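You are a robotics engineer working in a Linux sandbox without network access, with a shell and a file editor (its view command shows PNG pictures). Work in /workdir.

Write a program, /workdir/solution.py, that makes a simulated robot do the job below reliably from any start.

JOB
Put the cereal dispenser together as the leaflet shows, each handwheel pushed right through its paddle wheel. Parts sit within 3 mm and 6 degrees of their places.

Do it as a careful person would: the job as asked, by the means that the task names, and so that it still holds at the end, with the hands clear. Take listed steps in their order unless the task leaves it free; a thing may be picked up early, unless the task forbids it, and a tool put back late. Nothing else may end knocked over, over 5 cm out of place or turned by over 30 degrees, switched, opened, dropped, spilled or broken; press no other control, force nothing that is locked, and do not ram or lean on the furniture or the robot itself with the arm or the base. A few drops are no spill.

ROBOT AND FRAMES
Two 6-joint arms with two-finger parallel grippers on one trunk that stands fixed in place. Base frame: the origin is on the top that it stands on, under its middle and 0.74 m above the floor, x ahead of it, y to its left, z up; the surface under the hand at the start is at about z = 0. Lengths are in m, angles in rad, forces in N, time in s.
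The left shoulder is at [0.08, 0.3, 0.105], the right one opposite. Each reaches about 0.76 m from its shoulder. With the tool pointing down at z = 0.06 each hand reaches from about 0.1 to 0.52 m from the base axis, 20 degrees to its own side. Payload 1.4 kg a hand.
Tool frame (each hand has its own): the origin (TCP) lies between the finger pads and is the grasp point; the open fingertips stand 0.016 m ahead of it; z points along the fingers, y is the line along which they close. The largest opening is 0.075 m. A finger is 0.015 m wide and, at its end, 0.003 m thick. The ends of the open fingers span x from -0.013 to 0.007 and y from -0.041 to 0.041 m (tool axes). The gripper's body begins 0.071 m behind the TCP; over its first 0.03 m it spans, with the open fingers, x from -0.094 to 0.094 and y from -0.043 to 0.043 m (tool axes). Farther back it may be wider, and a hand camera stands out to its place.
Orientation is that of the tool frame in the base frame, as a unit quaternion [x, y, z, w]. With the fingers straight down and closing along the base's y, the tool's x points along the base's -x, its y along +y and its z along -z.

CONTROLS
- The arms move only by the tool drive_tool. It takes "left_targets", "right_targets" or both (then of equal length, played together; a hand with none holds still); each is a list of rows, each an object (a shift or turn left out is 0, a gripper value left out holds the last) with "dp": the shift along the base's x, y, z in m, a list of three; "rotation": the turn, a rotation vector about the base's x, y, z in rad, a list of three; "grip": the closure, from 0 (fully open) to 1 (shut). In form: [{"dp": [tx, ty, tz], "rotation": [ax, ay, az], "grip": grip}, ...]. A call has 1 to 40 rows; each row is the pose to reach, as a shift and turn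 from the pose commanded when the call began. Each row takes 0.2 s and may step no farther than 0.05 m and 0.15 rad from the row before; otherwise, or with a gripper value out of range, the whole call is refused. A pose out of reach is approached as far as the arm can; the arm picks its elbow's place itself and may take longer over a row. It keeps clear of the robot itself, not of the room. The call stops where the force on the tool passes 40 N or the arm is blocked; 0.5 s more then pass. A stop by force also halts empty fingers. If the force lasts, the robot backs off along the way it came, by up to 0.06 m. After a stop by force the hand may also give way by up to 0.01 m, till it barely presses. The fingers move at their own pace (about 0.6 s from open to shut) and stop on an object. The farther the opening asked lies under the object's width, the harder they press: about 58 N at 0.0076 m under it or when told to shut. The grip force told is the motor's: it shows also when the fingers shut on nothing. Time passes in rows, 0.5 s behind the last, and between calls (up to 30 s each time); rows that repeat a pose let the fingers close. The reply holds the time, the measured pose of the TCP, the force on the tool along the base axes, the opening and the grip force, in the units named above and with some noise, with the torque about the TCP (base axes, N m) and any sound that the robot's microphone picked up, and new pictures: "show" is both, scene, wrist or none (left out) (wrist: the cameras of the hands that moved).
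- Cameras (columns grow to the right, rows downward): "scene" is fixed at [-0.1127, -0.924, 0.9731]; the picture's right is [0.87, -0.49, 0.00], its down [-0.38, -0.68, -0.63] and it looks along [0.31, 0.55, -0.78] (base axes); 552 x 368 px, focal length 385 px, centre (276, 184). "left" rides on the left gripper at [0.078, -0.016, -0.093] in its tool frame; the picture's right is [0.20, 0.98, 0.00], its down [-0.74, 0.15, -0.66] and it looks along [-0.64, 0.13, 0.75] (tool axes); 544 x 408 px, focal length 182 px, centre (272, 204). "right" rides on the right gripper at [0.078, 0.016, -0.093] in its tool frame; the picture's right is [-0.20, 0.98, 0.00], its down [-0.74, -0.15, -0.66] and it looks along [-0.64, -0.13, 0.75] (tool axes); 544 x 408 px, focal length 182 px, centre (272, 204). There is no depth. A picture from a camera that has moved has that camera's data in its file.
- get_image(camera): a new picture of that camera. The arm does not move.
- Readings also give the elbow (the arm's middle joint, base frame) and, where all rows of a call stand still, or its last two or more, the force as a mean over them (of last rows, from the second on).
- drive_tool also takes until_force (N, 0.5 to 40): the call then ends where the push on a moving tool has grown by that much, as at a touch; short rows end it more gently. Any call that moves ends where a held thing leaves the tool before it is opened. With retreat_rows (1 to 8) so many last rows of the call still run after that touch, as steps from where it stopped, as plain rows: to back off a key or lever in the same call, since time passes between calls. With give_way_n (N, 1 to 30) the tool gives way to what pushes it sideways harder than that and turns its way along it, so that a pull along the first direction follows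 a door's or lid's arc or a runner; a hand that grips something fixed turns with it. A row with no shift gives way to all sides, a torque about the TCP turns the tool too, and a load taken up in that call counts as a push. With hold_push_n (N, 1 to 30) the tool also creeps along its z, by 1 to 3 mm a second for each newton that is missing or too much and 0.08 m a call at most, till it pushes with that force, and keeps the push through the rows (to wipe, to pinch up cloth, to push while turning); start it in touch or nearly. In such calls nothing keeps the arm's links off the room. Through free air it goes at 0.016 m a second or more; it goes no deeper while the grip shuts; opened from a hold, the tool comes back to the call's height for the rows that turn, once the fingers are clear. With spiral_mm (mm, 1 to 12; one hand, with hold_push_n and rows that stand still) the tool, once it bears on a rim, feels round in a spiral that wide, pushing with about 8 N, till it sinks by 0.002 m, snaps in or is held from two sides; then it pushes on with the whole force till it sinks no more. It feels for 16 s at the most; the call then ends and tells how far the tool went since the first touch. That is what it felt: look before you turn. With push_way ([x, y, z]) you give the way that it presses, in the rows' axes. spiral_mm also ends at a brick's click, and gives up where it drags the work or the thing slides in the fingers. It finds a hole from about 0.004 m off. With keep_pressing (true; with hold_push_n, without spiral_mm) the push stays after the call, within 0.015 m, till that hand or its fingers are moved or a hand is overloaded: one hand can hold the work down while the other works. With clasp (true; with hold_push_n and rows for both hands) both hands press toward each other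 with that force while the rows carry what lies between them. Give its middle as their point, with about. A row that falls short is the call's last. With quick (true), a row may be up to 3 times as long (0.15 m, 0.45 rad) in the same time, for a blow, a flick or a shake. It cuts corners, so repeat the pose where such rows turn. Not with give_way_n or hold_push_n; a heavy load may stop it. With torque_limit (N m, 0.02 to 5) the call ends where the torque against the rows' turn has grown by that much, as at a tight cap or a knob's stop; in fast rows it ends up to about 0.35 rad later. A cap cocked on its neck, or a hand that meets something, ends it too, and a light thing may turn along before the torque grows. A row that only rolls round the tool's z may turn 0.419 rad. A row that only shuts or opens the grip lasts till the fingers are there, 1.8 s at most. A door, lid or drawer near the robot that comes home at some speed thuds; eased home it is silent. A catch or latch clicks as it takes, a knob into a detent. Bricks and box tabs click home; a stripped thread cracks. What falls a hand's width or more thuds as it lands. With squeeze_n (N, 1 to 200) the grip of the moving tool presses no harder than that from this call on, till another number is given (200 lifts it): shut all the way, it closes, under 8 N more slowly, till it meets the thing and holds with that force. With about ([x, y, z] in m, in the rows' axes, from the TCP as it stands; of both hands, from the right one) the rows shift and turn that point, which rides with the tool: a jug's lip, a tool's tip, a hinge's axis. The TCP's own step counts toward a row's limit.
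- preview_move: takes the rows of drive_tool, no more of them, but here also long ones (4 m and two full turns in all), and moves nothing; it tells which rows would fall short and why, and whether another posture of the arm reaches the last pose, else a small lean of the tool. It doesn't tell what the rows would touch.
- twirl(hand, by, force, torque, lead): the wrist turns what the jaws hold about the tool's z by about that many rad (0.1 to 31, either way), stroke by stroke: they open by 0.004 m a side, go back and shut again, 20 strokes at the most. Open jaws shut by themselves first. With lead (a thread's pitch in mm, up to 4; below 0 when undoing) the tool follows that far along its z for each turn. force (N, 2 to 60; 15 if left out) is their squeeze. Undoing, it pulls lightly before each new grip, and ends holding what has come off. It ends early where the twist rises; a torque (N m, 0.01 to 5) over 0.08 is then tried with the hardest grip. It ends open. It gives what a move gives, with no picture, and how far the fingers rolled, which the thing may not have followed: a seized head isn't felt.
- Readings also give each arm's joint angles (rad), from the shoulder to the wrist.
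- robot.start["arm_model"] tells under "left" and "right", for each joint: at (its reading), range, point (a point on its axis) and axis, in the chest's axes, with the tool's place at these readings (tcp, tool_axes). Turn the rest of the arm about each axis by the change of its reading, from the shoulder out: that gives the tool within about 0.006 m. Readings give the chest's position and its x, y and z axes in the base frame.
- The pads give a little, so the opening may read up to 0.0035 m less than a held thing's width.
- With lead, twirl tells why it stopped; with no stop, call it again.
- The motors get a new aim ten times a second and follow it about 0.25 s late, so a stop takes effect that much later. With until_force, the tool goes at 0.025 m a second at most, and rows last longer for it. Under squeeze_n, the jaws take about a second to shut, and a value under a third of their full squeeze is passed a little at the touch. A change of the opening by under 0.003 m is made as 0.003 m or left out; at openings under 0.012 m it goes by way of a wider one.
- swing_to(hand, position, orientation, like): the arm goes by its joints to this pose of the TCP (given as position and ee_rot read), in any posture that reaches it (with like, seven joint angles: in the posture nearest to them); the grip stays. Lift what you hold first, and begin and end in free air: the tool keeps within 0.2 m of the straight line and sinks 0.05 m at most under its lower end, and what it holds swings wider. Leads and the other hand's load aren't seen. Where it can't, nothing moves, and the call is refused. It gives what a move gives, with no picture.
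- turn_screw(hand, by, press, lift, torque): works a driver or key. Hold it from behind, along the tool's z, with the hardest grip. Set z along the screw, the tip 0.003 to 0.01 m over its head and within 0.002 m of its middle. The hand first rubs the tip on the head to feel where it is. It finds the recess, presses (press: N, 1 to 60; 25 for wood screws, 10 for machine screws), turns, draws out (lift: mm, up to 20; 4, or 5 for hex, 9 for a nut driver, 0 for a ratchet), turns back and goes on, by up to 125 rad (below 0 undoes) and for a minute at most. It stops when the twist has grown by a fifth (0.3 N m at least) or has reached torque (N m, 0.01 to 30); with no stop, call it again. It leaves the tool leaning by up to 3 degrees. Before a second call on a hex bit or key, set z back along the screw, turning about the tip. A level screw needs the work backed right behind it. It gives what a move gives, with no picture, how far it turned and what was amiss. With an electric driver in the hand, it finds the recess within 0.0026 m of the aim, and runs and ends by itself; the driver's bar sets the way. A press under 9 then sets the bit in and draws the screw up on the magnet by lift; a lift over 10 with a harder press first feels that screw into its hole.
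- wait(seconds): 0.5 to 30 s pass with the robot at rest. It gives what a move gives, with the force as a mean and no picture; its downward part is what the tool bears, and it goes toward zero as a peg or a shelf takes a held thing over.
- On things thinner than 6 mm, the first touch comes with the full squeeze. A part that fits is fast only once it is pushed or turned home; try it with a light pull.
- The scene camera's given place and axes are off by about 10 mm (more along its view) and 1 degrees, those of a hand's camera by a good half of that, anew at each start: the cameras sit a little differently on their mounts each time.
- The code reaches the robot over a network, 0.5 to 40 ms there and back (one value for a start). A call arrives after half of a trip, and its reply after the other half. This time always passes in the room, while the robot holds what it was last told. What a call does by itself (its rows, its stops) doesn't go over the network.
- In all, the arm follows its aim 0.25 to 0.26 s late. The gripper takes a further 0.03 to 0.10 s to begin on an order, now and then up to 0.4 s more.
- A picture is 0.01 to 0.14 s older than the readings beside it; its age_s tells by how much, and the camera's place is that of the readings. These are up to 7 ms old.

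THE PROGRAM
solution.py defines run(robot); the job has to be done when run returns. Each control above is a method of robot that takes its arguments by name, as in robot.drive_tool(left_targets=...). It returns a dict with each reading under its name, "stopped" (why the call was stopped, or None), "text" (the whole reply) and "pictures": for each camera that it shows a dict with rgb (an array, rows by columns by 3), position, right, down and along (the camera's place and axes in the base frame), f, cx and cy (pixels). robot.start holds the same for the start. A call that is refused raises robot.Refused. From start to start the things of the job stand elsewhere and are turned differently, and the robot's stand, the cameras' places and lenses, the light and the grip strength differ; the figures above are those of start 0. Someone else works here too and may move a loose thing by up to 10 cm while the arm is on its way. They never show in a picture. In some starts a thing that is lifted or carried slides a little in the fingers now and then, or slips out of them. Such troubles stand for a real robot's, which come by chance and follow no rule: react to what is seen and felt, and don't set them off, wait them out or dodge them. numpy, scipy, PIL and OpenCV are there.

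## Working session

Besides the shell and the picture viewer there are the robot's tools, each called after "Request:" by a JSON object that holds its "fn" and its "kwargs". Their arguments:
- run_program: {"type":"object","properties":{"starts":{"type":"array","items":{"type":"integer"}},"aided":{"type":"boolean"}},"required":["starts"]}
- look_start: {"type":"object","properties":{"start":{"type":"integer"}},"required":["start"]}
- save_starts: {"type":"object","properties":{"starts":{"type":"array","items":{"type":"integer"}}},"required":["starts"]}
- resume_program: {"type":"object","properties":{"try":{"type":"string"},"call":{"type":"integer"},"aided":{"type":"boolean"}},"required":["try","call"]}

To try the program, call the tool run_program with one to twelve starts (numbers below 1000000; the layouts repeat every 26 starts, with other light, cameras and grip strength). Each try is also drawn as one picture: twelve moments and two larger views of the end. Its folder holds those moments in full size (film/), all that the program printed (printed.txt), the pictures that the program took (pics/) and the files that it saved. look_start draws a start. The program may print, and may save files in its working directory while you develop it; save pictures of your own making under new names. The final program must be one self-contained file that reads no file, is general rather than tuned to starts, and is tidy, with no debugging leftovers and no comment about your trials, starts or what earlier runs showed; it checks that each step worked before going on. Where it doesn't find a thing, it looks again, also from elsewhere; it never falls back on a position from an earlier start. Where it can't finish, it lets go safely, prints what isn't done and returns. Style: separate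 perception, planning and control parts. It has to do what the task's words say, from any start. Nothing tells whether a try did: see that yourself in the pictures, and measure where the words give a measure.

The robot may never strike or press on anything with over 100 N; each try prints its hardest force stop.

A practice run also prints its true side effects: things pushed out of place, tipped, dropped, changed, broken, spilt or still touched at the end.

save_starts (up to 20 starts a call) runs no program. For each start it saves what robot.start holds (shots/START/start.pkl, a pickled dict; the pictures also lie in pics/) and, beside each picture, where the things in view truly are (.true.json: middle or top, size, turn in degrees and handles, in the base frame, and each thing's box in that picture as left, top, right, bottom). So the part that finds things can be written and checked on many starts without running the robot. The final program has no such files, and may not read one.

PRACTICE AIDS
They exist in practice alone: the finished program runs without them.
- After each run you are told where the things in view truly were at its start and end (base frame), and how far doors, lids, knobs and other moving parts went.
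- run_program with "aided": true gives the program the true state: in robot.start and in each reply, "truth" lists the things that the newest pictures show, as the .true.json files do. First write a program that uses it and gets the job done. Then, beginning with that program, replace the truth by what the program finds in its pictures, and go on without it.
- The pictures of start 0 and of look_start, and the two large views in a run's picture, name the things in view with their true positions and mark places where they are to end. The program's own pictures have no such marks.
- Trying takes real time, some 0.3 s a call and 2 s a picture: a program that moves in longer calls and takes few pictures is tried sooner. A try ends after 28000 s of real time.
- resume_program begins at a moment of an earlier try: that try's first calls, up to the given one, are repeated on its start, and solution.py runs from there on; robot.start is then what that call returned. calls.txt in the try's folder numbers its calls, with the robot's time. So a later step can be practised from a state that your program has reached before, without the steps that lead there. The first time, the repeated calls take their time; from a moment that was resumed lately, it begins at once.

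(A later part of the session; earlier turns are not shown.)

```bash
cd /workdir; cat src/d_parts.py src/e_fit.py
```

```text
# ======================================================================================
# The parts: how they look, lie and may be held
# ======================================================================================

def turns(rotate, count):
    return turned(rotate(np.arange(count) * 2 * np.pi / count))


class Grasp:
    """The tool's pose in a part's axes, with the width gripped and the opening to come in with.

    A grasp that is only planned keeps the full margins; one that has been made needs just a share of them.
    """

    def __init__(self, pose, width, opening, cost=0.0, margins=1.0):
        self.pose, self.width, self.opening, self.cost, self.margins = pose, width, opening, cost, margins

    def release(self):
        return min(self.opening, self.width + 13 * MM)


def pinches(spot, depth, width, opening, leans, best_lean=0, cost=0.0):
    """Grasps that close along the spot's y, with the fingertips that far below it, at each lean."""
    tip = np.array([(6, 0, 16), (-3, 0, 16), (-11, 0, 11), (-29, 0, -11), (-65, 0, -51)])
    found = []
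    for lean in leans:
        rotation = rot_y(-lean * DEG) @ FINGERS_DOWN
        height = -depth - (tip @ rotation.T)[:, 2].min()
        back = -(rotation @ [-1, 0, 16 - min(depth / 2, 8)])[0]
        found.append(Grasp(spot @ at(back, 0, height, rotation), width * MM, opening * MM, cost + ((lean - best_lean) / 40) ** 2))
    return found


class Kind:
    """What alike parts share.

    Lies are the poses in which such a part rests on the table, and marks are spots of a known colour.
    The fingers may come at it slanted sideways by one of the slants; it then tips up as they close.
    """

    def __init__(self, shape, symmetries, lies, grasps, marks=None, slants=(0,)):
        self.shape, self.symmetries, self.lies, self.grasps = shape, symmetries, lies, grasps
        self.slants, self.skin = np.array(slants) * DEG, shape.skin()
        corners = shape.triangles.reshape(-1, 3)
        self.middle = (corners.min(0) + corners.max(0)) / 2
        self.radius = norm(corners - self.middle).max()
        self.marks = marks or [(shape.colour, self.middle)]


ACROSS = turned(rot_z(np.pi / 2))
WINDOW_X, PIN_X, HOLE_Z = 60, 128, 51


def stand_kind():
    s = Shape("steel")
    s.block(139.7, 62.1, 3.7, 16, bevel=2.8)
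    s.keep_clear(140, 62, 0, 20)
    for side in (-1, 1):
        s.block(8.6, 29, 16, 109.4, at(side * PIN_X), caps=(0, 1), unseen=(0,), bevel=0.8)
        s.loft([(circle(4.9, 12), 109.4), (circle(4.9, 12), 130)], at(side * PIN_X), caps=(0, 1), round_sides=True,
               unseen=(0,), bevel=2)
        s.block(89.4, 1.35, 16, 19.8, at(0, side * 43), caps=(0, 1))
        s.block(1.35, 29.4, 16, 19.8, at(side * 103), caps=(0, 1))
        s.block(27.9, 6.3, 5.1, 16.15, at(side * WINDOW_X, -56), colour="green" if side > 0 else "orange")
        s.keep_clear(8.5, 28.5, 18, 110, side * PIN_X)
        s.keep_clear(5, 5, 110, 130, side * PIN_X)
    grasps = [g for side in (-1, 1) for turn in turns(rot_z, 2)
              for g in pinches(at(side * PIN_X, 0, 109.5) @ ACROSS @ turn, 35, 17.2, 45, range(-30, 51, 10))]
    marks = [("orange", np.array([-WINDOW_X, -56, 16]) * MM), ("green", np.array([WINDOW_X, -56, 16]) * MM)]
    return Kind(s, turns(rot_z, 1), [at()], grasps, marks)


def tray_kind():
    s = Shape("black")
    outer, inner = square(100.2, 40.2, 7.2), square(97.3, 37.3, 4.3)
    s.loft([(outer, 0), (outer, 20), (inner, 20), (inner, 2.5)], round_sides=True, soft=(0, 1, 2), unseen=(3,), bevel=(7, 0, 0, 0))
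    s.keep_clear(100, 40, 0, 2.5)
    s.keep_walls_clear(100, 40, 2.5, 20)
    grasps = [g for turn in turns(rot_z, 2) for x in (0, -15, 15, -45, 45)
              for g in pinches(at(x, 38.8, 20) @ turn, 14, 2.5, 30, range(-40, 41, 10), 0, (x / 30) ** 2)]
    grasps += [g for turn in turns(rot_z, 2)
               for g in pinches(at(98.5, 0, 20) @ ACROSS @ turn, 14, 2.5, 30, range(-30, 41, 10), 0, 1.5)]
    return Kind(s, turns(rot_z, 2), [at()], grasps, slants=(0, -8, 8, -16, 16))


def bridge_kind():
    s = Shape("black")
    edge = [(-140, -22), (-96, -22), (-96, -36), (-24, -36), (-24, -18), (24, -18), (24, -36), (96, -36), (96, -22), (140, -22)]
    outline = np.array(edge + [(-x, -y) for x, y in edge])
    s.loft([(outline, -5.8), (outline, 5.8)], solid=False)
    for facing in (-1, 1):
        s.plate(24, 18, 6 * facing, facing=facing)
        for side in (-1, 1):
            s.plate(22, 22, 6 * facing, at(side * 118), facing)
            s.mark(circle(5.5, 12), at(side * PIN_X, 0, 6 * facing, rot_x((1 - facing) * np.pi / 2)))
            for bar in (-1, 1):
                s.plate(36, 6.9, 6 * facing, at(side * WINDOW_X, bar * 29.1), facing)
                s.plate(6.9, 22.2, 6 * facing, at(side * WINDOW_X + bar * 29.1), facing)
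    for side in (-1, 1):
        s.loft([(square(22.2, 22.2), 5.8), (square(22.2, 22.2), -5.8)], at(side * WINDOW_X), caps=(1, -1), solid=False)
        s.keep_clear(36, 36, -6, 6, side * WINDOW_X)
        s.keep_clear(22, 22, -6, 6, side * 118)
    s.keep_clear(24, 18, -6, 6)
    symmetries = np.concatenate([turns(rot_z, 2), turns(rot_z, 2) @ turned(rot_x(np.pi))])
    return Kind(s, symmetries, [at(z=6)], pinches(at(z=6), 10.5, 36, 58, range(-30, 31, 10), -10),
                slants=(0, -6, 6, -12, 12))


def chute_kind():
    s = Shape("white")
    outer, inner, spout, bore = square(29, 29, 3.7), square(25.9, 25.9, 0.5), square(20.4, 20.4, 1), square(17.5, 17.5, 0.5)
    s.loft([(spout, 0), (spout, 16), (outer, 16), (outer, 66), (inner, 66), (inner, 26), (bore, 16), (bore, 0)],
           caps=(0, 0), round_sides=True, unseen=(1, 5, 6))
    for side in (-1, 1):
        s.mark(circle(4.5, 12), at(0, side * 29, HOLE_Z, rot_x(-side * np.pi / 2)))
    s.keep_walls_clear(29, 29, 16, 66)
    s.keep_clear(21, 21, 0, 16)
    grasps = [g for turn in turns(rot_z, 4)[:2] for g in pinches(at(z=66) @ turn, 22, 58, 75, range(-30, 41, 10), 5)]
    return Kind(s, turns(rot_z, 2), [at()], grasps)


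def paddle_kind():
    s = Shape("red")
    s.loft([(circle(7.3, 12), -25.3), (circle(7.3, 12), 25.3)], ALONG_Y, round_sides=True)
    for turn in turns(rot_z, 6):
        s.block(6.75, 1.1, -19.25, 19.25, ALONG_Y @ turn @ at(14.05))
    for side in (-1, 1):
        s.mark(circle(4.4, 12), at(0, side * 25.3, 0, rot_x(-side * np.pi / 2)))
    s.keep_clear(12, 25, -19, 19)
    s.keep_clear(21, 19, -3, 3)
    symmetries = np.concatenate([turns(rot_y, 6), turns(rot_y, 6) @ turned(rot_z(np.pi))])
    return Kind(s, symmetries, [at(z=18.7)], pinches(at(z=18.5) @ ACROSS, 11, 22.7, 40, range(-20, 31, 10), 0))


def handwheel_kind(colour):
    s = Shape(colour)
    s.loft([(circle(17), -42.3), (circle(17), -21.4)], ALONG_Y, round_sides=True, bevel=2.6)
    s.loft([(circle(7, 12), -21.4), (circle(7, 12), -18.7)], ALONG_Y, caps=(0, 1), round_sides=True, unseen=(0,))
    s.loft([(circle(4.07, 12), -18.7), (circle(4.07, 12), 39), (circle(2.7, 12), 42.5)], ALONG_Y, caps=(0, 1),
           round_sides=True, soft=(1, 2), colour="white")
    s.keep_clear(15, 11, -15, 15, 0, -32)
    s.keep_clear(4, 32, -4, 4, 0, 10.5)
    grasps = [g for turn in turns(rot_z, 2)
              for g in pinches(at(0, -34, 5) @ ACROSS @ turn, 11, 34.4, 56, range(-30, 51, 10), 0)]
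    return Kind(s, turns(rot_y, 24), [at(z=17)], grasps, [(colour, np.array([0, -32, 0]) * MM)])


def hopper_kind():
    s = Shape("haze", clear=True)
    s.loft([(square(24.4, 24.4), 0), (square(24.4, 24.4), 11.6), (square(46.6, 46.6), 39.3), (square(46.6, 46.6), 130),
            (square(45.3, 45.3), 130)], caps=(0, 0))
    s.keep_walls_clear(47.5, 47.5, 30, 130)
    s.keep_clear(28, 28, 0, 30)
    grasps = [g for turn in turns(rot_z, 2) for g in pinches(at(0, 46, 130) @ turn, 24, 2, 30, range(-50, 51, 10), 20)]
    return Kind(s, turns(rot_z, 4), [at()], grasps)


def lid_kind(colour):
    s = Shape(colour)
    plug = square(43.7, 43.7, 3.4)
    s.loft([(plug, 0), (plug, 8.4)], round_sides=True, unseen=(1,), bevel=(1.8, 0))
    s.block(48.3, 48.3, 8.4, 11.1, bevel=0.3)
    s.loft([(circle(9.2), 11.1), (circle(9.5), 23.5), (circle(11.8), 28.2), (circle(11.8), 32)], caps=(0, 1), round_sides=True,
           soft=(1, 2), bevel=(0, 0, 0, 0.8))
    s.keep_clear(48.5, 48.5, 0, 10)
    s.keep_clear(9, 9, 10, 32)
    grasps = [g for turn in turns(rot_z, 24)[:6] for g in pinches(at(z=32) @ turn, 17, 22, 48, range(-50, 51, 10), 20)]
    return Kind(s, turns(rot_z, 4), [at()], grasps, [(colour, np.array([0, 0, 11]) * MM)])


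def finger_shape(hand, opening):
    """The fingers as their camera sees them; the carriage and the body only hide."""
    s, half = Shape("finger"), opening / MM / 2
    for side in (-1, 1):
        root = -67 if side == -SIDES[hand] else -61.5
        rings = [(np.array([(6, 0.3), (6, thick), (6 - wide, thick), (6 - wide, hollow)]) + [0, half], z)
                 for z, wide, thick, hollow in ((root, 85, 23.3, 3.2), (-50.5, 71, 23.8, 3.2), (-10.6, 35.4, 7.3, 0.8),
                                                (11, 16.7, 3.3, 0), (16, 8.9, 2.4, -0.2))]
        s.loft([((ring * [1, side])[::side], z) for ring, z in rings], round_sides=True, soft=(4,), unseen=(0, 1, 2, 3))
    count = len(s.edges)
    s.block(8, 20, -80, -60.5, at(-2, -SIDES[hand] * (half - 17)))
    s.block(20, 14, -80, -60, at(-70, SIDES[hand] * (half + 10)))
    s.block(47, 49, -100, -70, at(-44))
    s.edges, s.outline_only = s.edges[:count], s.outline_only[:count]
    return s


# ======================================================================================
# Perception: pictures and the fitting of shapes to their edges
# ======================================================================================

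class View:
    """A picture with its lens, how well each pixel matches each of the parts' colours, and its edges."""

    MARGIN = 64

    def __init__(self, picture):
        self.rgb = np.asarray(picture["rgb"], np.float32)
        self.f, self.centre = picture["f"], np.array([picture["cx"], picture["cy"]]) - 0.5
        self.size = np.array(self.rgb.shape[1::-1])
        axes = np.c_[picture["right"], picture["down"], picture["along"]]
        self.told_pose = frame(picture["position"], Rotation.from_matrix(axes).as_matrix())
        self.image = cv2.GaussianBlur(self.rgb, (0, 0), 0.6)
        self.logs = np.log(cv2.GaussianBlur(self.rgb, (0, 0), 0.9) + 8)
        self.colours = self.match_colours()
        self.cover_with(np.full(self.rgb.shape[:2], 9.0, np.float32))

    def cover_with(self, depths):
        """Takes the depth of the robot in each pixel; its own gripper is at zero."""
        self.cover, self.free = depths, (depths > 0).astype(np.float32)
        self.fields = {}

    def match_colours(self):
        r, g, b = cv2.split(self.logs)
        blue, light = b - r, (r + g + b) / 3
        top = ((blue > 0.15) & (blue < 0.65) & (g > r) & (g < b + 0.03) & (light > 4.2))[::3, ::3]
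        top_blue, top_light = (float(np.median(m[::3, ::3][top])) for m in (blue, light)) if top.sum() > 300 else (0.35, 4.9)
        vivid = ramp(r - np.minimum(g, b), 0.45, 0.75)
        yellowish = ramp((g - b) / np.maximum(r - b, 0.1), 0.2, 0.4)
        neutral = ramp(blue / top_blue, 0.75, 0.45) * ramp(np.maximum(r, g) - b, 0.4, 0.25)
        grey = ramp(np.maximum(np.maximum(r, g), b) - np.minimum(np.minimum(r, g), b), 0.5, 0.35)
        return {"red": vivid * (1 - yellowish),
                "orange": np.maximum(ramp(r - b, 0.7, 1.0), ramp(r - g, 0.24, 0.36) * ramp(r - b, 0.4, 0.55)) * yellowish,
                "green": ramp(g - np.maximum(r, b), 0.15, 0.35),
                "black": ramp(light - top_light, -0.45, -0.75) * grey,
                "finger": ramp(light - top_light, 0.0, -0.5) * grey,
                "white": neutral * ramp(light - top_light, -0.75, -0.35),
                "steel": neutral,
                "haze": ramp(blue / top_blue, 0.95, 0.7) * ramp(light - top_light, -0.6, -0.3) * grey}

    def field(self, colour):
        """A padded, blurred map of edge directions (as doubled angles) and of the slope of a colour."""
        if "edges" not in self.fields:
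            dx, dy = (cv2.Sobel(self.logs, cv2.CV_32F, *d, scale=0.125) for d in ((1, 0), (0, 1)))
            xx, xy, yy = (cv2.transform(m, np.ones((1, 3))) for m in (dx * dx, dx * dy, dy * dy))
            self.fields["edges"] = [m / (xx + yy + 2.5e-4) * self.free for m in (xx - yy, 2 * xy)]
        if colour not in self.fields:
            slopes = [cv2.Sobel(self.colours[colour], cv2.CV_32F, *d, scale=-0.6) * self.free for d in ((1, 0), (0, 1))]
            stack = cv2.GaussianBlur(cv2.merge(self.fields["edges"] + slopes), (0, 0), 1.4)
            self.fields[colour] = cv2.copyMakeBorder(stack, *[self.MARGIN] * 4, cv2.BORDER_CONSTANT)
        return self.fields[colour]

    def pixels(self, points):
        return self.f * points[..., :2] / np.maximum(points[..., 2:], 1e-3) + self.centre

    def rays(self, pixels):
        slopes = (np.asarray(pixels, float) - self.centre) / self.f
        return np.concatenate([slopes, np.ones_like(slopes[..., :1])], -1)

    @staticmethod
    def sample(image, pixels):
        grid = pixels.astype(np.float32).reshape(len(pixels), -1, 2)
        values = cv2.remap(image, grid, None, cv2.INTER_LINEAR, borderMode=cv2.BORDER_REPLICATE)
        return values if pixels.ndim == 3 else values[:, 0]

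    def shows(self, points):
        pixels = self.pixels(points)
        inside = (points[:, 2] > 0.02) & np.all((pixels > 2) & (pixels < self.size - 3), axis=1)
        columns, rows = np.round(pixels[inside]).astype(int).T
        inside[inside] = points[inside, 2] < self.cover[rows, columns]
        return inside

    def paint(self, image, triangles, value):
        """Fills triangles that are given in the camera's axes."""
        for corners in self.pixels(triangles[triangles[..., 2].min(1) > 0.01]):
            cv2.fillConvexPoly(image, np.round(corners).astype(np.int32), value)


class Screen:
    """Tells which points, in the camera's axes, lie behind a shape."""

    def __init__(self, shape, pose):
        corners = carry(pose, shape.triangles)
        crossed = np.cross(corners[:, [1, 2, 0]], corners[:, [2, 0, 1]])
        volume = np.einsum("ij,ij->i", crossed[:, 0], corners[:, 0])
        facing = volume < -1e-12
        self.weights = (crossed[facing] / volume[facing, None, None]).transpose(1, 2, 0).astype(np.float32)
        self.middle = corners.reshape(-1, 3).mean(0)
        self.radius = norm(corners.reshape(-1, 3) - self.middle).max()

    def hides(self, points, slack=0.7 * MM):
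        hidden, distance = np.zeros(len(points), bool), norm(points)
        near = (points @ self.middle / distance) ** 2 > self.middle @ self.middle - self.radius ** 2
        if near.any() and self.weights.size:
            a, b, c = (points[near] * (1 - slack / distance[near, None])).astype(np.float32) @ self.weights
            hidden[near] = np.any((np.minimum(np.minimum(a, b), c) >= 0) & (a + b + c > 1), axis=1)
        return hidden


class Contour:
    """Points along the edges of a shape that the camera should see, with the edges found near them."""

    SPACING = 3.0

    def __init__(self, view, shape, pose, screens, most=260):
        self.view, self.shape = view, shape
        a, b = carry(pose, shape.edges[:, 0]), carry(pose, shape.edges[:, 1])
        left, right = (shape.edges[:, k] @ pose[:3, :3].T for k in (2, 3))
        facing = np.stack([np.sum(n * (a + b), 1) for n in (left, right)])
        outline = facing.prod(0) < 0
        wanted = (outline | ((facing.min(0) < 0) & ~shape.outline_only)) & (np.maximum(a[:, 2], b[:, 2]) > 0.02)
        ends = [np.clip(view.pixels(p), -150, view.size + 150) for p in (a, b)]
        length = norm(ends[0] - ends[1]) * wanted
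        spacing = max(self.SPACING, length.sum() / (2.5 * most))
        steps = np.where(length > 0.25 * spacing, np.maximum(np.round(length / spacing), 1), 0).astype(int)
        edge = np.repeat(np.arange(len(a)), steps)
        share = (np.arange(len(edge)) - np.repeat(np.cumsum(steps) - steps, steps) + 0.5) / steps[edge]
        points = a[edge] + share[:, None] * (b - a)[edge]
        own = Screen(shape, pose)
        unhidden = ~own.hides(points)
        keep = unhidden & view.shows(points)
        plane = np.cross(a, b)
        plane *= np.where(np.sum(plane * (left + right), 1) < 0, -1, 1)[:, None]
        normals = unit(plane[edge, :2])
        both = left + right
        crest = unit(np.where(outline[:, None], plane, both))
        bevels = shape.bevels[:len(a)]
        rounding = bevels[:, None] * (crest - both / np.maximum(1 + np.sum(left * right, 1), 0.3)[:, None])
        step_out = np.c_[normals, np.zeros(len(edge))] * points[:, 2:] / view.f
        for screen in screens:
            keep[keep] = ~(screen.hides(points[keep]) | screen.hides((points + 2 * step_out)[keep], 3 * MM))
        self.share_seen = keep.sum() / max(unhidden.sum(), 1)
        self.edge, self.points, self.normals = edge[keep], (points + rounding[edge])[keep], normals[keep]
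        self.outline, self.share = outline[self.edge], share[keep]
        self.outer = self.outline & ~own.hides((points + 1.5 * step_out)[keep] * 50)
        vague = (bevels * ~outline)[self.edge] * view.f / self.points[:, 2]
        self.length = np.minimum(length / np.maximum(steps, 1) / self.SPACING, 1.5)[self.edge] / (1 + (vague / 2) ** 2)
        self.pixels = view.pixels(self.points)

    def slopes(self, normals=None):
        """How far each point moves across its edge, in pixels, for a twist in the camera's axes."""
        normals, depth = self.normals if normals is None else normals, self.points[:, 2:]
        along = np.c_[normals, -np.sum(normals * self.points[:, :2], 1) / depth[:, 0]] * self.view.f / depth
        return np.c_[along, np.cross(self.points, along)]

    def likeness(self, shifts):
        """A rough measure of how well the contour suits the picture at each of these shifts."""
        rows = slice(None, None, max(1, len(self.points) // 80))
        field, (nx, ny) = self.view.field(self.shape.colour), self.normals[rows].T
        spots = np.round(self.pixels[rows]).astype(int) + self.view.MARGIN
        index = (spots @ [1, field.shape[1]])[:, None] + shifts @ [1, field.shape[1]]
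        wanted = np.c_[nx * nx - ny * ny, 2 * nx * ny, self.normals[rows] * self.outer[rows, None]]
        total = (field.reshape(-1, 4)[index] @ wanted[:, :, None].astype(np.float32))[..., 0].mean(0)
        return total * self.length.sum()

    def search(self, reach, most=4):
        """Finds the picture's edges near each point, and how well each suits the shape."""
        view, count = self.view, len(self.points)
        offsets = np.arange(-reach - 1.5, reach + 1.6, 0.5)
        grid = self.pixels[:, None] + offsets[:, None] * self.normals[:, None]
        tangent = self.normals[:, None, ::-1] * [1, -1]
        profile = sum(view.sample(view.image, grid + k * tangent) for k in (-1, 0, 1)) / 3
        order = np.arange(count)
        together = (self.edge[:, None] == self.edge) & (np.abs(order[:, None] - order) <= (4 if self.shape.clear else 1))
        pooled = together.sum(1)
        profile = ((together / pooled[:, None]).astype(np.float32) @ profile.reshape(count, -1)).reshape(profile.shape)
        change, third = profile[:, 2:] - profile[:, :-2], np.full(3, 1 / 3, np.float32)
        strength = np.sqrt(np.maximum(2 * change ** 2 @ third - (change @ third) ** 2, 0))
        floor = (0.9 + 0.006 * profile[:, 2:-2] @ third) * (0.4 + 1.3 / np.sqrt(pooled))[:, None]
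        mid, before, after = strength[:, 1:-1], strength[:, :-2], strength[:, 2:]
        ratio = mid / floor
        merit = np.where((mid > before) & (mid >= after), ramp(ratio, 0.6, 1.2) * ratio / (ratio + 1.5), 0)
        place = offsets[2:-2] + 0.25 * (before - after) / np.minimum(before - 2 * mid + after, -1e-6)
        spots, out = grid[:, 2:-2], 1.6 * self.normals[:, None]
        merit *= view.sample(view.free, spots + out) * view.sample(view.free, spots - out)
        colours = np.array(self.shape.edge_colours)[self.edge]
        for colour in set(colours) & set(view.colours):
            rows = colours == colour
            inner, outer = (view.sample(view.colours[colour], (spots + k * out)[rows]) for k in (-1, 1))
            border = self.outer if colour == self.shape.colour else self.outline
            suits = np.where(border[rows, None], inner * (1 - 0.7 * outer), 0.6 * np.maximum(inner, outer))
            least = {"steel": 0.35, "black": 0.3, "haze": 0.7}.get(colour, 0.1)
            merit[rows] *= least + (1 - least) * suits
        best = np.argsort(-merit, 1)[:, :most]
        self.offsets, self.merits = np.take_along_axis(place, best, 1), np.take_along_axis(merit, best, 1)

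    def found(self):
        """For each point, the merit of the edge that lies right on it."""
        return np.max(self.merits * np.exp(-0.5 * (self.offsets / 0.9) ** 2), 1)


def shift_grid(reach, most=12):
    steps = np.unique(np.round(np.linspace(-reach, reach, 2 * int(min(reach / 1.5, most)) + 1))).astype(int)
    return np.stack(np.meshgrid(steps, steps), -1).reshape(-1, 2)


class Fit:
    """Brings a shape's edges onto the picture's.

    The shape is expected at a pose in the camera's axes, and off it by a twist with the covariance
    doubt. That twist is root @ unknowns, the unknowns being standard normal beforehand.
    """

    def __init__(self, view, shape, expected, doubt, screens, aligned=False):
        self.view, self.shape, self.expected, self.screens = view, shape, expected, screens
        self.root = np.linalg.cholesky(doubt)
        self.unknowns, self.information, self.scatter = np.zeros(6), np.eye(6), np.eye(6)
        self.support = self.size = self.evidence = 0.0
        if self.trace():
            self.slide(aligned)
        if self.trace() and self.blur() > 1.2:
            self.explore()
        for reach, widths in ((4, (1.5, 1.0)), (3, (0.8, 0.6, 0.6))):
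            if self.trace():
                self.search(reach)
                self.unknowns = self.climb(self.unknowns[None], widths)[0][0]
        if self.trace():
            self.contour.search(2, 2)
            self.size = self.contour.length.sum()
            self.support = self.contour.found() @ self.contour.length / self.size
            self.evidence = self.size * (self.support - 0.15) - 0.5 * self.unknowns @ self.unknowns

    def likelihood(self):
        """What the picture alone tells of the twist, as an information matrix and vector."""
        back = np.linalg.inv(self.root)
        return back.T @ (self.information - np.eye(6)) @ back, back.T @ self.information @ self.unknowns

    def trace(self):
        self.pose = nudged(self.expected, self.root @ self.unknowns)
        self.contour = Contour(self.view, self.shape, self.pose, self.screens)
        self.twists = adjoint(self.pose) @ self.root
        self.slopes = self.contour.slopes() @ self.twists
        return len(self.slopes) > 5

    def blur(self):
        """How far, in pixels, the edges may still be from where they are traced."""
        return np.percentile(norm(self.slopes @ self.scatter), 80)

    def search(self, reach):
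        self.contour.search(reach)
        self.targets = self.contour.offsets + (self.slopes @ self.unknowns)[:, None]

    def slide(self, aligned):
        """Where the whole contour may lie far off, first finds the shift that suits it."""
        count = len(self.slopes)
        drift = np.array([self.contour.slopes(np.tile(n, (count, 1))).mean(0) for n in np.eye(2)]) @ self.twists
        covariance = drift @ drift.T + 4 * np.eye(2)
        reach = min(3 * np.sqrt(np.linalg.eigvalsh(covariance)[-1]), self.view.MARGIN - 1)
        if reach > 13:
            shifts, weights = shift_grid(3 if aligned else reach, 22), np.linalg.inv(covariance)
            best = shifts[np.argmax(self.contour.likeness(shifts) - 0.5 * np.sum(shifts @ weights * shifts, 1))]
            self.unknowns = drift.T @ weights @ best
            self.scatter = np.linalg.cholesky(np.eye(6) - drift.T @ weights @ drift)

    def weigh(self, tries, width, rows=slice(None)):
        misses = self.targets[rows] - (tries @ self.slopes[rows].T)[..., None]
        return self.contour.merits[rows] * np.exp(-0.5 * (misses / width) ** 2)

    def climb(self, tries, widths):
        for width in widths:
            weights = self.weigh(tries, width)
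            weight = weights.max(2) * self.contour.length / max(width, 1.0) ** 2
            targets = self.targets[np.arange(len(self.targets)), weights.argmax(2)]
            weighted = self.slopes.T * weight[:, None]
            information = weighted @ self.slopes + np.eye(6)
            tries = np.linalg.solve(information, weighted @ targets[..., None])[..., 0]
        self.information = information[0]
        return tries, self.weigh(tries, widths[-1]).max(2) @ self.contour.length - 0.5 * np.sum(tries ** 2, 1)

    def explore(self, draws=500, kept=12):
        blur = self.blur()
        self.search(int(np.clip(2.8 * blur, 4, 30)))
        tries = self.unknowns + np.random.default_rng(0).normal(size=(draws, 6)) @ self.scatter.T
        tries[0] = self.unknowns
        width, rows = float(np.clip(blur / 2.5, 1.2, 4)), slice(None, None, max(1, len(self.slopes) // 70))
        scores = self.weigh(tries, width, rows).max(2) @ self.contour.length[rows]
        scores[0] = np.inf
        tries, scores = self.climb(tries[np.argsort(-scores)[:kept]], np.geomspace(width, 0.8, 6))
        self.unknowns = tries[np.argmax(scores)]
```

```bash
cd /workdir; cat src/k_plan.py
```

```text
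# ======================================================================================
# Planning: how to hold a part
# ======================================================================================

LEAST_GAP, LEAST_ROOM, LIFT = 5 * MM, 0.06, 0.025 * UP


class Place:
    """A pose for a part, with the way along which it comes out and the parts that it sits on or in."""

    def __init__(self, pose, way=LIFT, supports=()):
        self.pose, self.way, self.supports = pose, way, tuple(supports)


class Hold:
    """A way for a hand to hold a part at a place. The empty hand comes and goes by the shift back."""

    def __init__(self, hand, grasp, place, tool, back, cost):
        self.hand, self.grasp, self.place, self.tool, self.back, self.cost = hand, grasp, place, tool, back, cost


def reaches(world, hand, kind, place, grasps, taking):
    """The tool poses of each grasp's variants at a place (or a stack of them), and how awkward each is."""
    slants = kind.slants if taking and not place.supports else np.zeros(1)
    tips = at(z=14) @ turned(rot_x(slants)) @ at(z=-14)
    variants = kind.symmetries[:, None] @ np.array([g.pose for g in grasps])[:, None, None] @ tips
    tools = place.pose[..., None, None, None, :, :] @ variants
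    q, lifted = (joints_for(hand, pose) for pose in (tools, shifted(tools, place.way)))
    spare = np.minimum(world.tools[hand].spare(q), world.tools[hand].spare(lifted))
    costs = (np.array([g.cost for g in grasps])[:, None, None] + np.abs(slants) / (8 * DEG)
             + 2 * ramp(spare, 0.25, LEAST_ROOM) ** 2 + 0.6 * (q[..., 4] - np.pi / 2) ** 2 + 0.05 * q[..., 5] ** 2)
    for failed in world.setbacks:
        costs += (failed.hand == hand) * 1.5 * ((apart(tools, failed.tool) < 0.02) & (angle_between(tools, failed.tool) < 8 * DEG))
    costs[(spare < LEAST_ROOM * grasps[0].margins) | (tools[..., 2, 2] > -0.2)] = np.inf
    return tools.reshape(tools.shape[:-4] + (-1, 4, 4)), costs.reshape(costs.shape[:-2] + (-1,))


def holds(world, hand, part, place, room, grasps, taking):
    """The best hold for each of the grasps that the hand can use at a place. The room has the part there."""
    found = {}
    if not grasps:
        return found
    tools, costs = reaches(world, hand, part.kind, place, grasps, taking)
    openings = np.array([g.opening if taking else g.release() for g in grasps])
    top = carry(place.pose, part.kind.skin)[:, 2].max()
    for opening in set(openings):
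        which, variant = np.nonzero(np.isfinite(costs) & (openings == opening)[:, None])
        if not len(which):
            continue
        tool, body = tools[which, variant], Body(world.tools[hand], room, opening)
        rise = np.maximum(top - carry(tool, [[0, 0, 0.016]])[:, :, 2], 0) + 0.012
        for back in (rise * UP, rise * tool[:, :3, 2] / np.minimum(tool[:, 2:3, 2], -0.5)):
            q = joints_for(hand, np.stack([shifted(tool, shift) for shift in (0, back / 2, back, place.way / 2, place.way)]))
            gap = body.clearance(q.reshape(-1, 6), (part,) + place.supports).reshape(5, -1).min(0)
            spare = body.spare(q[2])
            total = costs[which, variant] + 3 * ramp(gap, 0.012, LEAST_GAP) ** 2 + ramp(spare, 0.15, 0.03)
            for k in np.flatnonzero((gap > LEAST_GAP * grasps[0].margins) & (spare > 0.03)):
                grasp = grasps[which[k]]
                if grasp not in found or total[k] < found[grasp].cost:
                    found[grasp] = Hold(hand, grasp, place, tool[k], back[k], total[k])
    return found


# ======================================================================================
# Planning: the leaflet's steps, and what to move next
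# ======================================================================================

class Seat:
    """Where a part belongs on its support. It comes in against the way, engaging over the last depth of it."""

    def __init__(self, part, support, local, way, depth, firm=True):
        self.part, self.support, self.local, self.way, self.depth = part, support, local, np.array(way) * MM, depth * MM
        self.firm = firm
        self.play = spread((1, 1, 0.4), (0.4, 0.4, 0.07 / part.kind.radius))

    def taken(self):
        return self.support is None or self.part.parent is self.support.part

    def pose(self, site=None):
        """The pose as the parts under it stand now, or with the stand at another site."""
        if self.support is None:
            return self.part.pose() if site is None else site
        real = site is None and self.support.taken()
        return (self.support.part.pose() if real else self.support.pose(site)) @ self.local

    def direction(self):
        return self.pose()[:3, :3] @ unit(self.way)

    def pose_at(self, gap):
        return shifted(self.pose(), gap * self.direction())

    def stages(self):
        """Gaps to reach one after the other, past the rim and home, each with how far short the part may stay."""
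        home = (0.0, np.clip(0.35 * self.depth, 1.6 * MM, 4 * MM))
        return [(self.depth - 7 * MM, 3.5 * MM), home] if self.depth > 12 * MM else [home]

    def misfit(self, gap):
        """How far the part's leading end is off its pose at that gap: across the way at most, and along it."""
        skin, along = self.part.kind.skin, self.direction()
        heights = skin @ unit(self.way)
        leading = skin[heights < heights.min() + 8 * MM]
        errors = carry(self.part.pose(), leading) - carry(self.pose_at(gap), leading)
        return norm(errors - np.outer(errors @ along, along)).max(), (np.mean(errors @ along) + np.max(errors @ along)) / 2

    def fault(self):
        """How far the part sits off its seat, as a share of what the job allows; a wheel may have any spin."""
        error = offset(self.local, self.part.local)
        error[4] *= "wheel" not in self.part.name
        return max(norm(error[:3]) / (3 * MM), norm(error[3:]) / (6 * DEG))

    def place(self, site=None):
        pose, supports, seat = self.pose(site), [], self.support
        while seat:
            supports, seat = supports + [seat.part], seat.support
        return Place(pose, pose[:3, :3] @ self.way, supports)


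def leaflet_seats(world):
    """The seats in the leaflet's order; the stand's x runs from its orange label to its green one."""
    def twins(name):
        return sorted(world.named(name), key=lambda part: carry(inverse(stand.part.pose()), part.middle())[0])

    def coloured(name):
        return world.named("orange " + name) + world.named("green " + name)

    stand = Seat(world.named("stand")[0], None, at(), (0, 0, 0), 0)
    tray = Seat(world.named("tray")[0], stand, at(z=16), (0, 0, 20), 4)
    bridge = Seat(world.named("bridge")[0], stand, at(z=116), (0, 0, 29), 20)
    chutes = [Seat(part, bridge, at(x, 0, -10), (0, 0, 25), 16) for part, x in zip(twins("chute"), (-WINDOW_X, WINDOW_X))]
    paddles = [Seat(part, chute, at(z=51), (0, 0, 42), 22) for part, chute in zip(twins("paddle wheel"), chutes)]
    wheels = [Seat(part, chute, at(0, -10.3, HOLE_Z), (0, -70, 0), 61) for part, chute in zip(coloured("handwheel"), chutes)]
    hoppers = [Seat(part, chute, at(z=60), (0, 0, 17), 6) for part, chute in zip(twins("hopper"), chutes)]
    lids = [Seat(part, hopper, at(z=123), (0, 0, 16), 7, False) for part, hopper in zip(coloured("lid"), hoppers)]
    return [tray, bridge] + chutes + paddles + wheels + hoppers + lids


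class Move:
    """Taking a part and putting it on its seat or, with none, on the table, where the onward hold takes it again."""

    def __init__(self, part, take, put, seat=None, onward=None):
        self.part, self.take, self.put, self.seat, self.onward = part, take, put, seat, onward
        self.cost = take.cost + put.cost


PARKED = {"left": posture("left", 65 * DEG, np.array(0.25), np.array(0.23), 25 * DEG),
          "right": posture("right", -95 * DEG, np.array(0.26), np.array(0.23), 25 * DEG)}
SITES = frame(np.mgrid[0.26:0.34:0.015, -0.34:-0.12:0.02, 0:1].reshape(3, -1, 1).transpose(1, 2, 0),
              rot_z(np.array([-98, -90, -82]) * DEG)).reshape(-1, 4, 4)
LOOKOUTS = np.array([  # distance from the shoulder's axis, height, pitch
    (140, 180, 15), (200, 200, 20), (280, 190, 10), (360, 190, 10), (250, 300, 40), (350, 300, 35), (280, 380, 60)]) * [MM, MM, DEG]
TABLE_SPOTS = np.mgrid[0.1:0.45:0.02, -0.8:0.38:0.02, 0:1].reshape(3, -1, 1).transpose(1, 2, 0)
UNREACHABLE, MOST_MOVES, SPACING = 12.0, 4, 0.016


def other(hand):
    return "left" if hand == "right" else "right"


class Planner:
    def __init__(self, world):
        self.world, self.seats = world, leaflet_seats(world)
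        self.stand = self.seats[0].support.part
        self.site = self.reviewed = None

    def open_seats(self):
        return [seat for seat in self.seats if not seat.taken()]

    def room(self, layout, hand, idle=None):
        idle = PARKED[other(hand)] if idle is None else idle
        return Room(layout, self.world.rests + arm_boxes(other(hand), idle))

    def holds(self, part, place, layout, taking, grasps=None):
        """For each hand, the best hold for each grasp."""
        return {hand: holds(self.world, hand, part, place, self.room({**layout, part: place.pose}, hand),
                            list(part.kind.grasps if grasps is None else grasps[hand]), taking) for hand in SIDES}

    def source(self, part, layout):
        """Where a part is. One that hangs in its seat has to come out by the seat's way, and the stand is not lifted."""
        if part is self.stand:
            return Place(layout[part], 0 * UP)
        for seat in self.seats:
            place = seat.place()
            if seat.part.kind is part.kind and seat.support.taken() and apart(place.pose, layout[part]) < seat.depth + 0.02:
                return Place(layout[part], place.way, place.supports)
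        return Place(layout[part])

    def present_hold(self, part):
        """How a part is held now, in the form in which holds are planned."""
        grasp = Grasp(inverse(part.local), part.grasp.width, part.grasp.opening, margins=0.4)
        hold = Hold(part.parent.hand, grasp, Place(part.pose()), part.parent.pose(), 0 * UP, 0.0)
        return {hold.hand: {grasp: hold}, other(hold.hand): {}}

    def as_held(self, move):
        """The hold at the end of a move, now that the part is in the fingers, or None if it is not possible."""
        place = move.seat.place() if move.seat else move.put.place
        puts = self.holds(move.part, place, self.world.layout(), False, self.present_hold(move.part))
        return next(iter(puts[move.put.hand].values()), None)

    def direct(self, part, goal, layout, seat=None):
        if part.held():
            takes = self.present_hold(part)
            puts = self.holds(part, goal, layout, False, takes)
            return [Move(part, takes[hand][grasp], put, seat) for hand in SIDES for grasp, put in puts[hand].items()]
        puts = self.holds(part, goal, layout, False)
        takes = self.holds(part, self.source(part, layout), layout, True, puts)
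        moves = [Move(part, take, puts[hand][grasp], seat) for hand in SIDES for grasp, take in takes[hand].items()]
        return sorted(moves, key=lambda move: move.cost)

    def layout_before(self, seat, layout, site=None):
        """How things will stand when it is this seat's turn."""
        earlier = self.seats[:self.seats.index(seat)]
        moved = {} if site is None else {self.stand: site}
        return {**layout, **moved, **{s.part: s.pose(site) for s in earlier if site is not None or not s.taken()}}

    def spots(self, part, layout, keep_free):
        """Poses in which the part can lie on the table, and a cost for how near they are to other things.

        Parts that are left out of the layout could be cleared away, at a cost.
        """
        kind = part.kind
        spun = kind.lies[0] @ kind.symmetries @ inverse(kind.lies[0])
        yaws = np.arange(0, 2 * np.pi / np.sum(spun[:, 2, 2] > 0.999) - 1e-6, (10 if kind.radius > 0.1 else 22.5) * DEG)
        poses = frame(TABLE_SPOTS, rot_z(yaws)).reshape(-1, 4, 4) @ kind.lies[0]
        fixed = [box for hand in SIDES for box in arm_boxes(hand, PARKED[hand])]
        room = Room({p: pose for p, pose in layout.items() if p is not part}, self.world.rests + fixed + keep_free)
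        gaps = room.floor_gaps(carry(poses, kind.skin)).min(1)
        poses, costs = poses[gaps > SPACING], 2.5 * ramp(gaps[gaps > SPACING], 0.06, SPACING) ** 2
        for p, pose in self.world.layout().items():
            if p not in layout and p is not part:
                costs += 2 * (Room({p: pose}, []).floor_gaps(carry(poses, kind.skin)).min(1) < SPACING + 0.01)
        return poses, costs

    def keep_free(self, part):
        """The table around the stand, where no part is to be set down; tall ones keep farther off."""
        margin = 45 if part.kind.middle[2] > 0.05 else 5
        here, site = self.stand.pose(), self.seats[0].support.pose(self.site)
        return [(here @ at(z=10), (145, 67, 10)), (site @ at(0, -margin, 10), (140 + margin, 62 + 2 * margin, 10))]

    def rough_costs(self, part, poses, partners, taking):
        """The least cost at each pose, by reach alone, of a hold together with its partner at the other end."""
        best = np.full(len(poses), np.inf)
        for hand, paired in partners.items():
            grasps = sorted(paired, key=lambda grasp: paired[grasp].cost)[:10]
            near = np.flatnonzero(norm((poses[:, :3, 3] - arm_root(hand))[:, :2]) < 0.62)
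            for rows in np.array_split(near, len(near) // 200 + 1) if grasps and len(near) else []:
                costs = reaches(self.world, hand, part.kind, Place(poses[rows]), grasps, taking)[1].min(-1)
                best[rows] = np.minimum(best[rows], (costs + [paired[g].cost for g in grasps]).min(-1))
        return best

    def set_aside(self, seat, layout, keep_free=()):
        """Moves that lay a part on the table where it can be taken to its seat from, the best first."""
        part = seat.part
        if part.times_moved >= MOST_MOVES and not part.held():
            return []
        source = Place(part.pose()) if part.held() else self.source(part, layout)
        takes = self.present_hold(part) if part.held() else self.holds(part, source, layout, True)
        later = self.layout_before(seat, layout, self.site)
        finals = self.holds(part, seat.place(self.site), later, False)
        poses, costs = self.spots(part, layout, self.keep_free(part) + list(keep_free))
        costs += 2 * apart(poses, source.pose) + 2 * apart(poses, seat.pose(self.site))
        costs[(apart(poses, source.pose) < 0.03) & (angle_between(poses, source.pose) < 15 * DEG) & (not part.held())] = np.inf
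        totals = costs + self.rough_costs(part, poses, takes, False)
        totals[np.isfinite(totals)] += self.rough_costs(part, poses[np.isfinite(totals)], finals, True)
        moves = []
        for _ in range(120):
            k = np.argmin(totals) if len(totals) else None
            if k is None or totals[k] > min([move.cost + 0.3 for move in moves], default=1e9):
                break
            totals[(apart(poses, poses[k]) < 0.03) & (angle_between(poses, poses[k]) < 12 * DEG)] += 0.5
            totals[k], spot = np.inf, Place(poses[k])
            again = self.holds(part, spot, later, True, finals)
            onward = min((Move(part, hold, finals[hand][grasp]) for hand in SIDES for grasp, hold in again[hand].items()),
                         key=lambda move: move.cost, default=None)
            for hand, puts in self.holds(part, spot, layout, False, takes).items() if onward else []:
                for grasp, put in puts.items():
                    moves.append(Move(part, takes[hand][grasp], put, onward=onward.take))
                    moves[-1].cost += onward.cost + costs[k]
        return sorted(moves, key=lambda move: move.cost)

    def lay_down(self, part):
        """Moves that only get a held part safely onto the table."""
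        layout, takes = self.world.layout(), self.present_hold(part)
        poses, costs = self.spots(part, layout, [])
        costs += 3 * apart(poses, part.pose()) + self.rough_costs(part, poses, takes, False)
        for pose in poses[np.argsort(costs)[:40]]:
            for hand, puts in self.holds(part, Place(pose), layout, False, takes).items():
                yield from (Move(part, takes[hand][grasp], put) for grasp, put in puts.items())

    def site_cost(self, site, takers, bound=np.inf):
        """How awkward the rest of the job is with the stand at this site; a part may have to change hands first."""
        total = 0.0
        for seat in self.open_seats()[::-1]:
            if total < bound:
                found = self.holds(seat.part, seat.place(site), self.layout_before(seat, {}, site), False)
                total += min([hold.cost + 2 * max(hold.cost - 1.3, 0) + 2.5 * (hand not in takers[seat])
                              for hand in SIDES for hold in found[hand].values()] + [UNREACHABLE])
        return total

    def in_the_way(self, site, layout):
        """The seats whose parts lie where the stand would pass on its way to the site."""
        sweep = Room({}, [(blend(self.stand.pose(), site, share) @ at(z=10), (140, 62, 10)) for share in (0.3, 0.65, 1.0)])
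        return [seat for seat in self.open_seats() if seat.part in layout
                and sweep.gaps(carry(layout[seat.part], seat.part.kind.skin) * [1, 1, 0]).min() < 0.012]

    def choose_site(self, layout):
        """Where the stand should be for the hands to work on it with ease, or None if it may as well stay."""
        here = self.stand.pose()
        takers = {seat: [hand for hand, found in self.holds(seat.part, Place(seat.part.pose()), {}, True).items() if found]
                  for seat in self.open_seats()}
        least, best = self.site_cost(here, takers) - 2.5, None
        sites = SITES[Room({}, self.world.rests).floor_gaps(carry(SITES, self.stand.kind.skin)).min(1) > 0.012]
        efforts = [20 * apart(site, here) + 6 * angle_between(site, here) + 2 * len(self.in_the_way(site, layout)) for site in sites]
        for k in np.argsort(efforts)[:60]:
            cost = efforts[k] + self.site_cost(sites[k], takers, least - efforts[k] - 1)
            if cost < least - 1:
                least, best = cost + 0.7, sites[k]
        return best

    def shift_stand(self, layout):
        """Moves that bring the stand to a handy site, or clear its way there."""
        here = self.stand.pose()
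        if self.reviewed is None or apart(here, self.reviewed) > 0.015 or angle_between(here, self.reviewed) > 5 * DEG:
            self.reviewed, self.site = here, self.choose_site(layout) if self.stand.times_moved < MOST_MOVES else None
        if self.site is not None:
            blockers, slide = self.in_the_way(self.site, layout), Place(self.site, 0 * UP)
            for seat in blockers:
                yield from self.set_aside(seat, layout)[:3]
            if blockers:
                yield from self.make_way(self.set_aside(blockers[0], self.bare(blockers[0].part)))
            else:
                yield from self.direct(self.stand, slide, layout)[:4]
                yield from self.make_way(self.direct(self.stand, slide, self.bare(self.stand)))
        self.site = None

    def bare(self, part):
        """The layout without the loose parts but this one."""
        loose = [seat.part for seat in self.open_seats() if seat.part is not part]
        return {p: pose for p, pose in self.world.layout().items() if p not in loose}

    def hinders(self, other, move):
        """Whether a loose part keeps a move from being made."""
        layout = {**self.bare(move.part), other: other.pose()}
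        gap = Room({other: other.pose()}, []).floor_gaps(carry(move.put.place.pose, move.part.kind.skin)).min()
        return (move.onward and gap < SPACING + 0.002) or not all(
            holds(self.world, hold.hand, move.part, hold.place, self.room({**layout, move.part: hold.place.pose}, hold.hand),
                  [hold.grasp], hold is not move.put) for hold in (move.take, move.put, move.onward) if hold)

    def make_way(self, wanted):
        """Moves that clear away what hinders one of the wanted moves, the one that is least hindered first."""
        layout = self.world.layout()
        hindered = [([seat for seat in self.open_seats() if seat.part in layout and seat.part is not move.part
                      and self.hinders(seat.part, move)], move) for move in wanted[:10]]
        for seats, move in sorted(hindered, key=lambda entry: len(entry[0]) + 9 * (not entry[0]))[:3]:
            half = np.abs(move.part.kind.skin).max(0) / MM + 60
            for seat in seats:
                yield from self.set_aside(seat, layout, [(hold.place.pose, half) for hold in (move.take, move.put)])[:2]

    def will_be_blocked(self, seat, layout):
        """Whether the growing dispenser would keep the hands from a part that is needed later."""
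        later = self.layout_before(seat, layout)
        if self.direct(seat.part, seat.place(), later):
            return False
        takes = self.holds(seat.part, self.source(seat.part, layout), later, True)
        return min([hold.cost for hand in SIDES for hold in takes[hand].values()], default=UNREACHABLE) > 3.5

    def moves(self):
        """What could be moved next, the best first."""
        layout, seats = self.world.layout(), self.open_seats()
        first = seats[0]
        for seat in seats:
            if seat.part.held():
                if seat is first and self.stand.known:
                    yield from (move for move in self.direct(seat.part, seat.place(), layout, seat) if move.put.cost < 5)
                yield from self.set_aside(seat, layout)[:8]
                yield from self.lay_down(seat.part)
                return
        if not (first.part.known and self.stand.known):
            return
        yield from self.shift_stand(layout)
        for seat in seats[1:]:
            if seat.part.known and self.will_be_blocked(seat, layout):
                yield from self.set_aside(seat, layout)[:3]
        direct = self.direct(first.part, first.place(), layout, first)
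        yield from (move for move in direct if move.cost < 6)
        yield from sorted(self.set_aside(first, layout) + direct, key=lambda move: move.cost + 2 * (move.seat is None))[:8]
        bare = self.bare(first.part)
        yield from self.make_way(self.direct(first.part, first.place(), bare, first))
        yield from self.make_way(self.set_aside(first, bare))

    def has_routes(self, move):
        part, tool, layout = move.part, self.world.tools[move.put.hand], self.world.layout()
        joints = lambda hold, shift: joints_for(tool.hand, shifted(hold.tool, shift))
        empty = Body(tool, self.room(layout, tool.hand), move.take.grasp.opening)
        laden = Body(tool, self.room({p: pose for p, pose in layout.items() if p is not part}, tool.hand), move.take.grasp.width,
                     carry(inverse(move.take.tool) @ move.take.place.pose, part.kind.skin))
        lifted = tool.joints() if part.held() else joints(move.take, move.take.place.way)
        return ((part is self.stand or Route(laden, lifted, joints(move.put, move.put.place.way)).find() is not None)
                and (part.held() or Route(empty, PARKED[tool.hand], joints(move.take, move.take.back)).find() is not None))

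    def next_move(self):
        return next(filter(self.has_routes, islice(self.moves(), 40)), None)


def lookouts(world, wanted, visited):
    """Hands and tool poses from which to look at some points, away from where has been looked from, the best first."""
    ranked = []
    for hand, tool in world.tools.items():
        body = Body(tool, Room(world.layout(), arm_boxes(other(hand), PARKED[other(hand)])), WIDEST)
        q = np.concatenate([posture(hand, azimuth * DEG, *LOOKOUTS.T) for azimuth in range(-110, 111, 15)])
        q = np.concatenate([q + [0, 0, 0, 0, lean, roll] for lean, roll in ((0, 0), (0, -1.2), (0, 1.2), (-0.5, 0), (0.5, 0))])
        poses = tool_pose(hand, q[(tool.spare(q) > 0.1) & (body.clearance(q) > 0.03)])
        cameras = poses @ world.cameras[hand].local
        seen = carry(inverse(cameras), wanted)
        merits = np.mean(ramp(unit(seen)[..., 2], 0.6, 0.85) / np.maximum(norm(seen), 0.2), 1)
        for earlier_hand, earlier in visited:
            merits *= ramp(apart(cameras, earlier @ world.cameras[earlier_hand].local), -0.02, 0.2)
        ranked += [(merit, hand, pose) for merit, pose in zip(merits, poses)]
    return sorted(ranked, key=lambda entry: -entry[0])
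```

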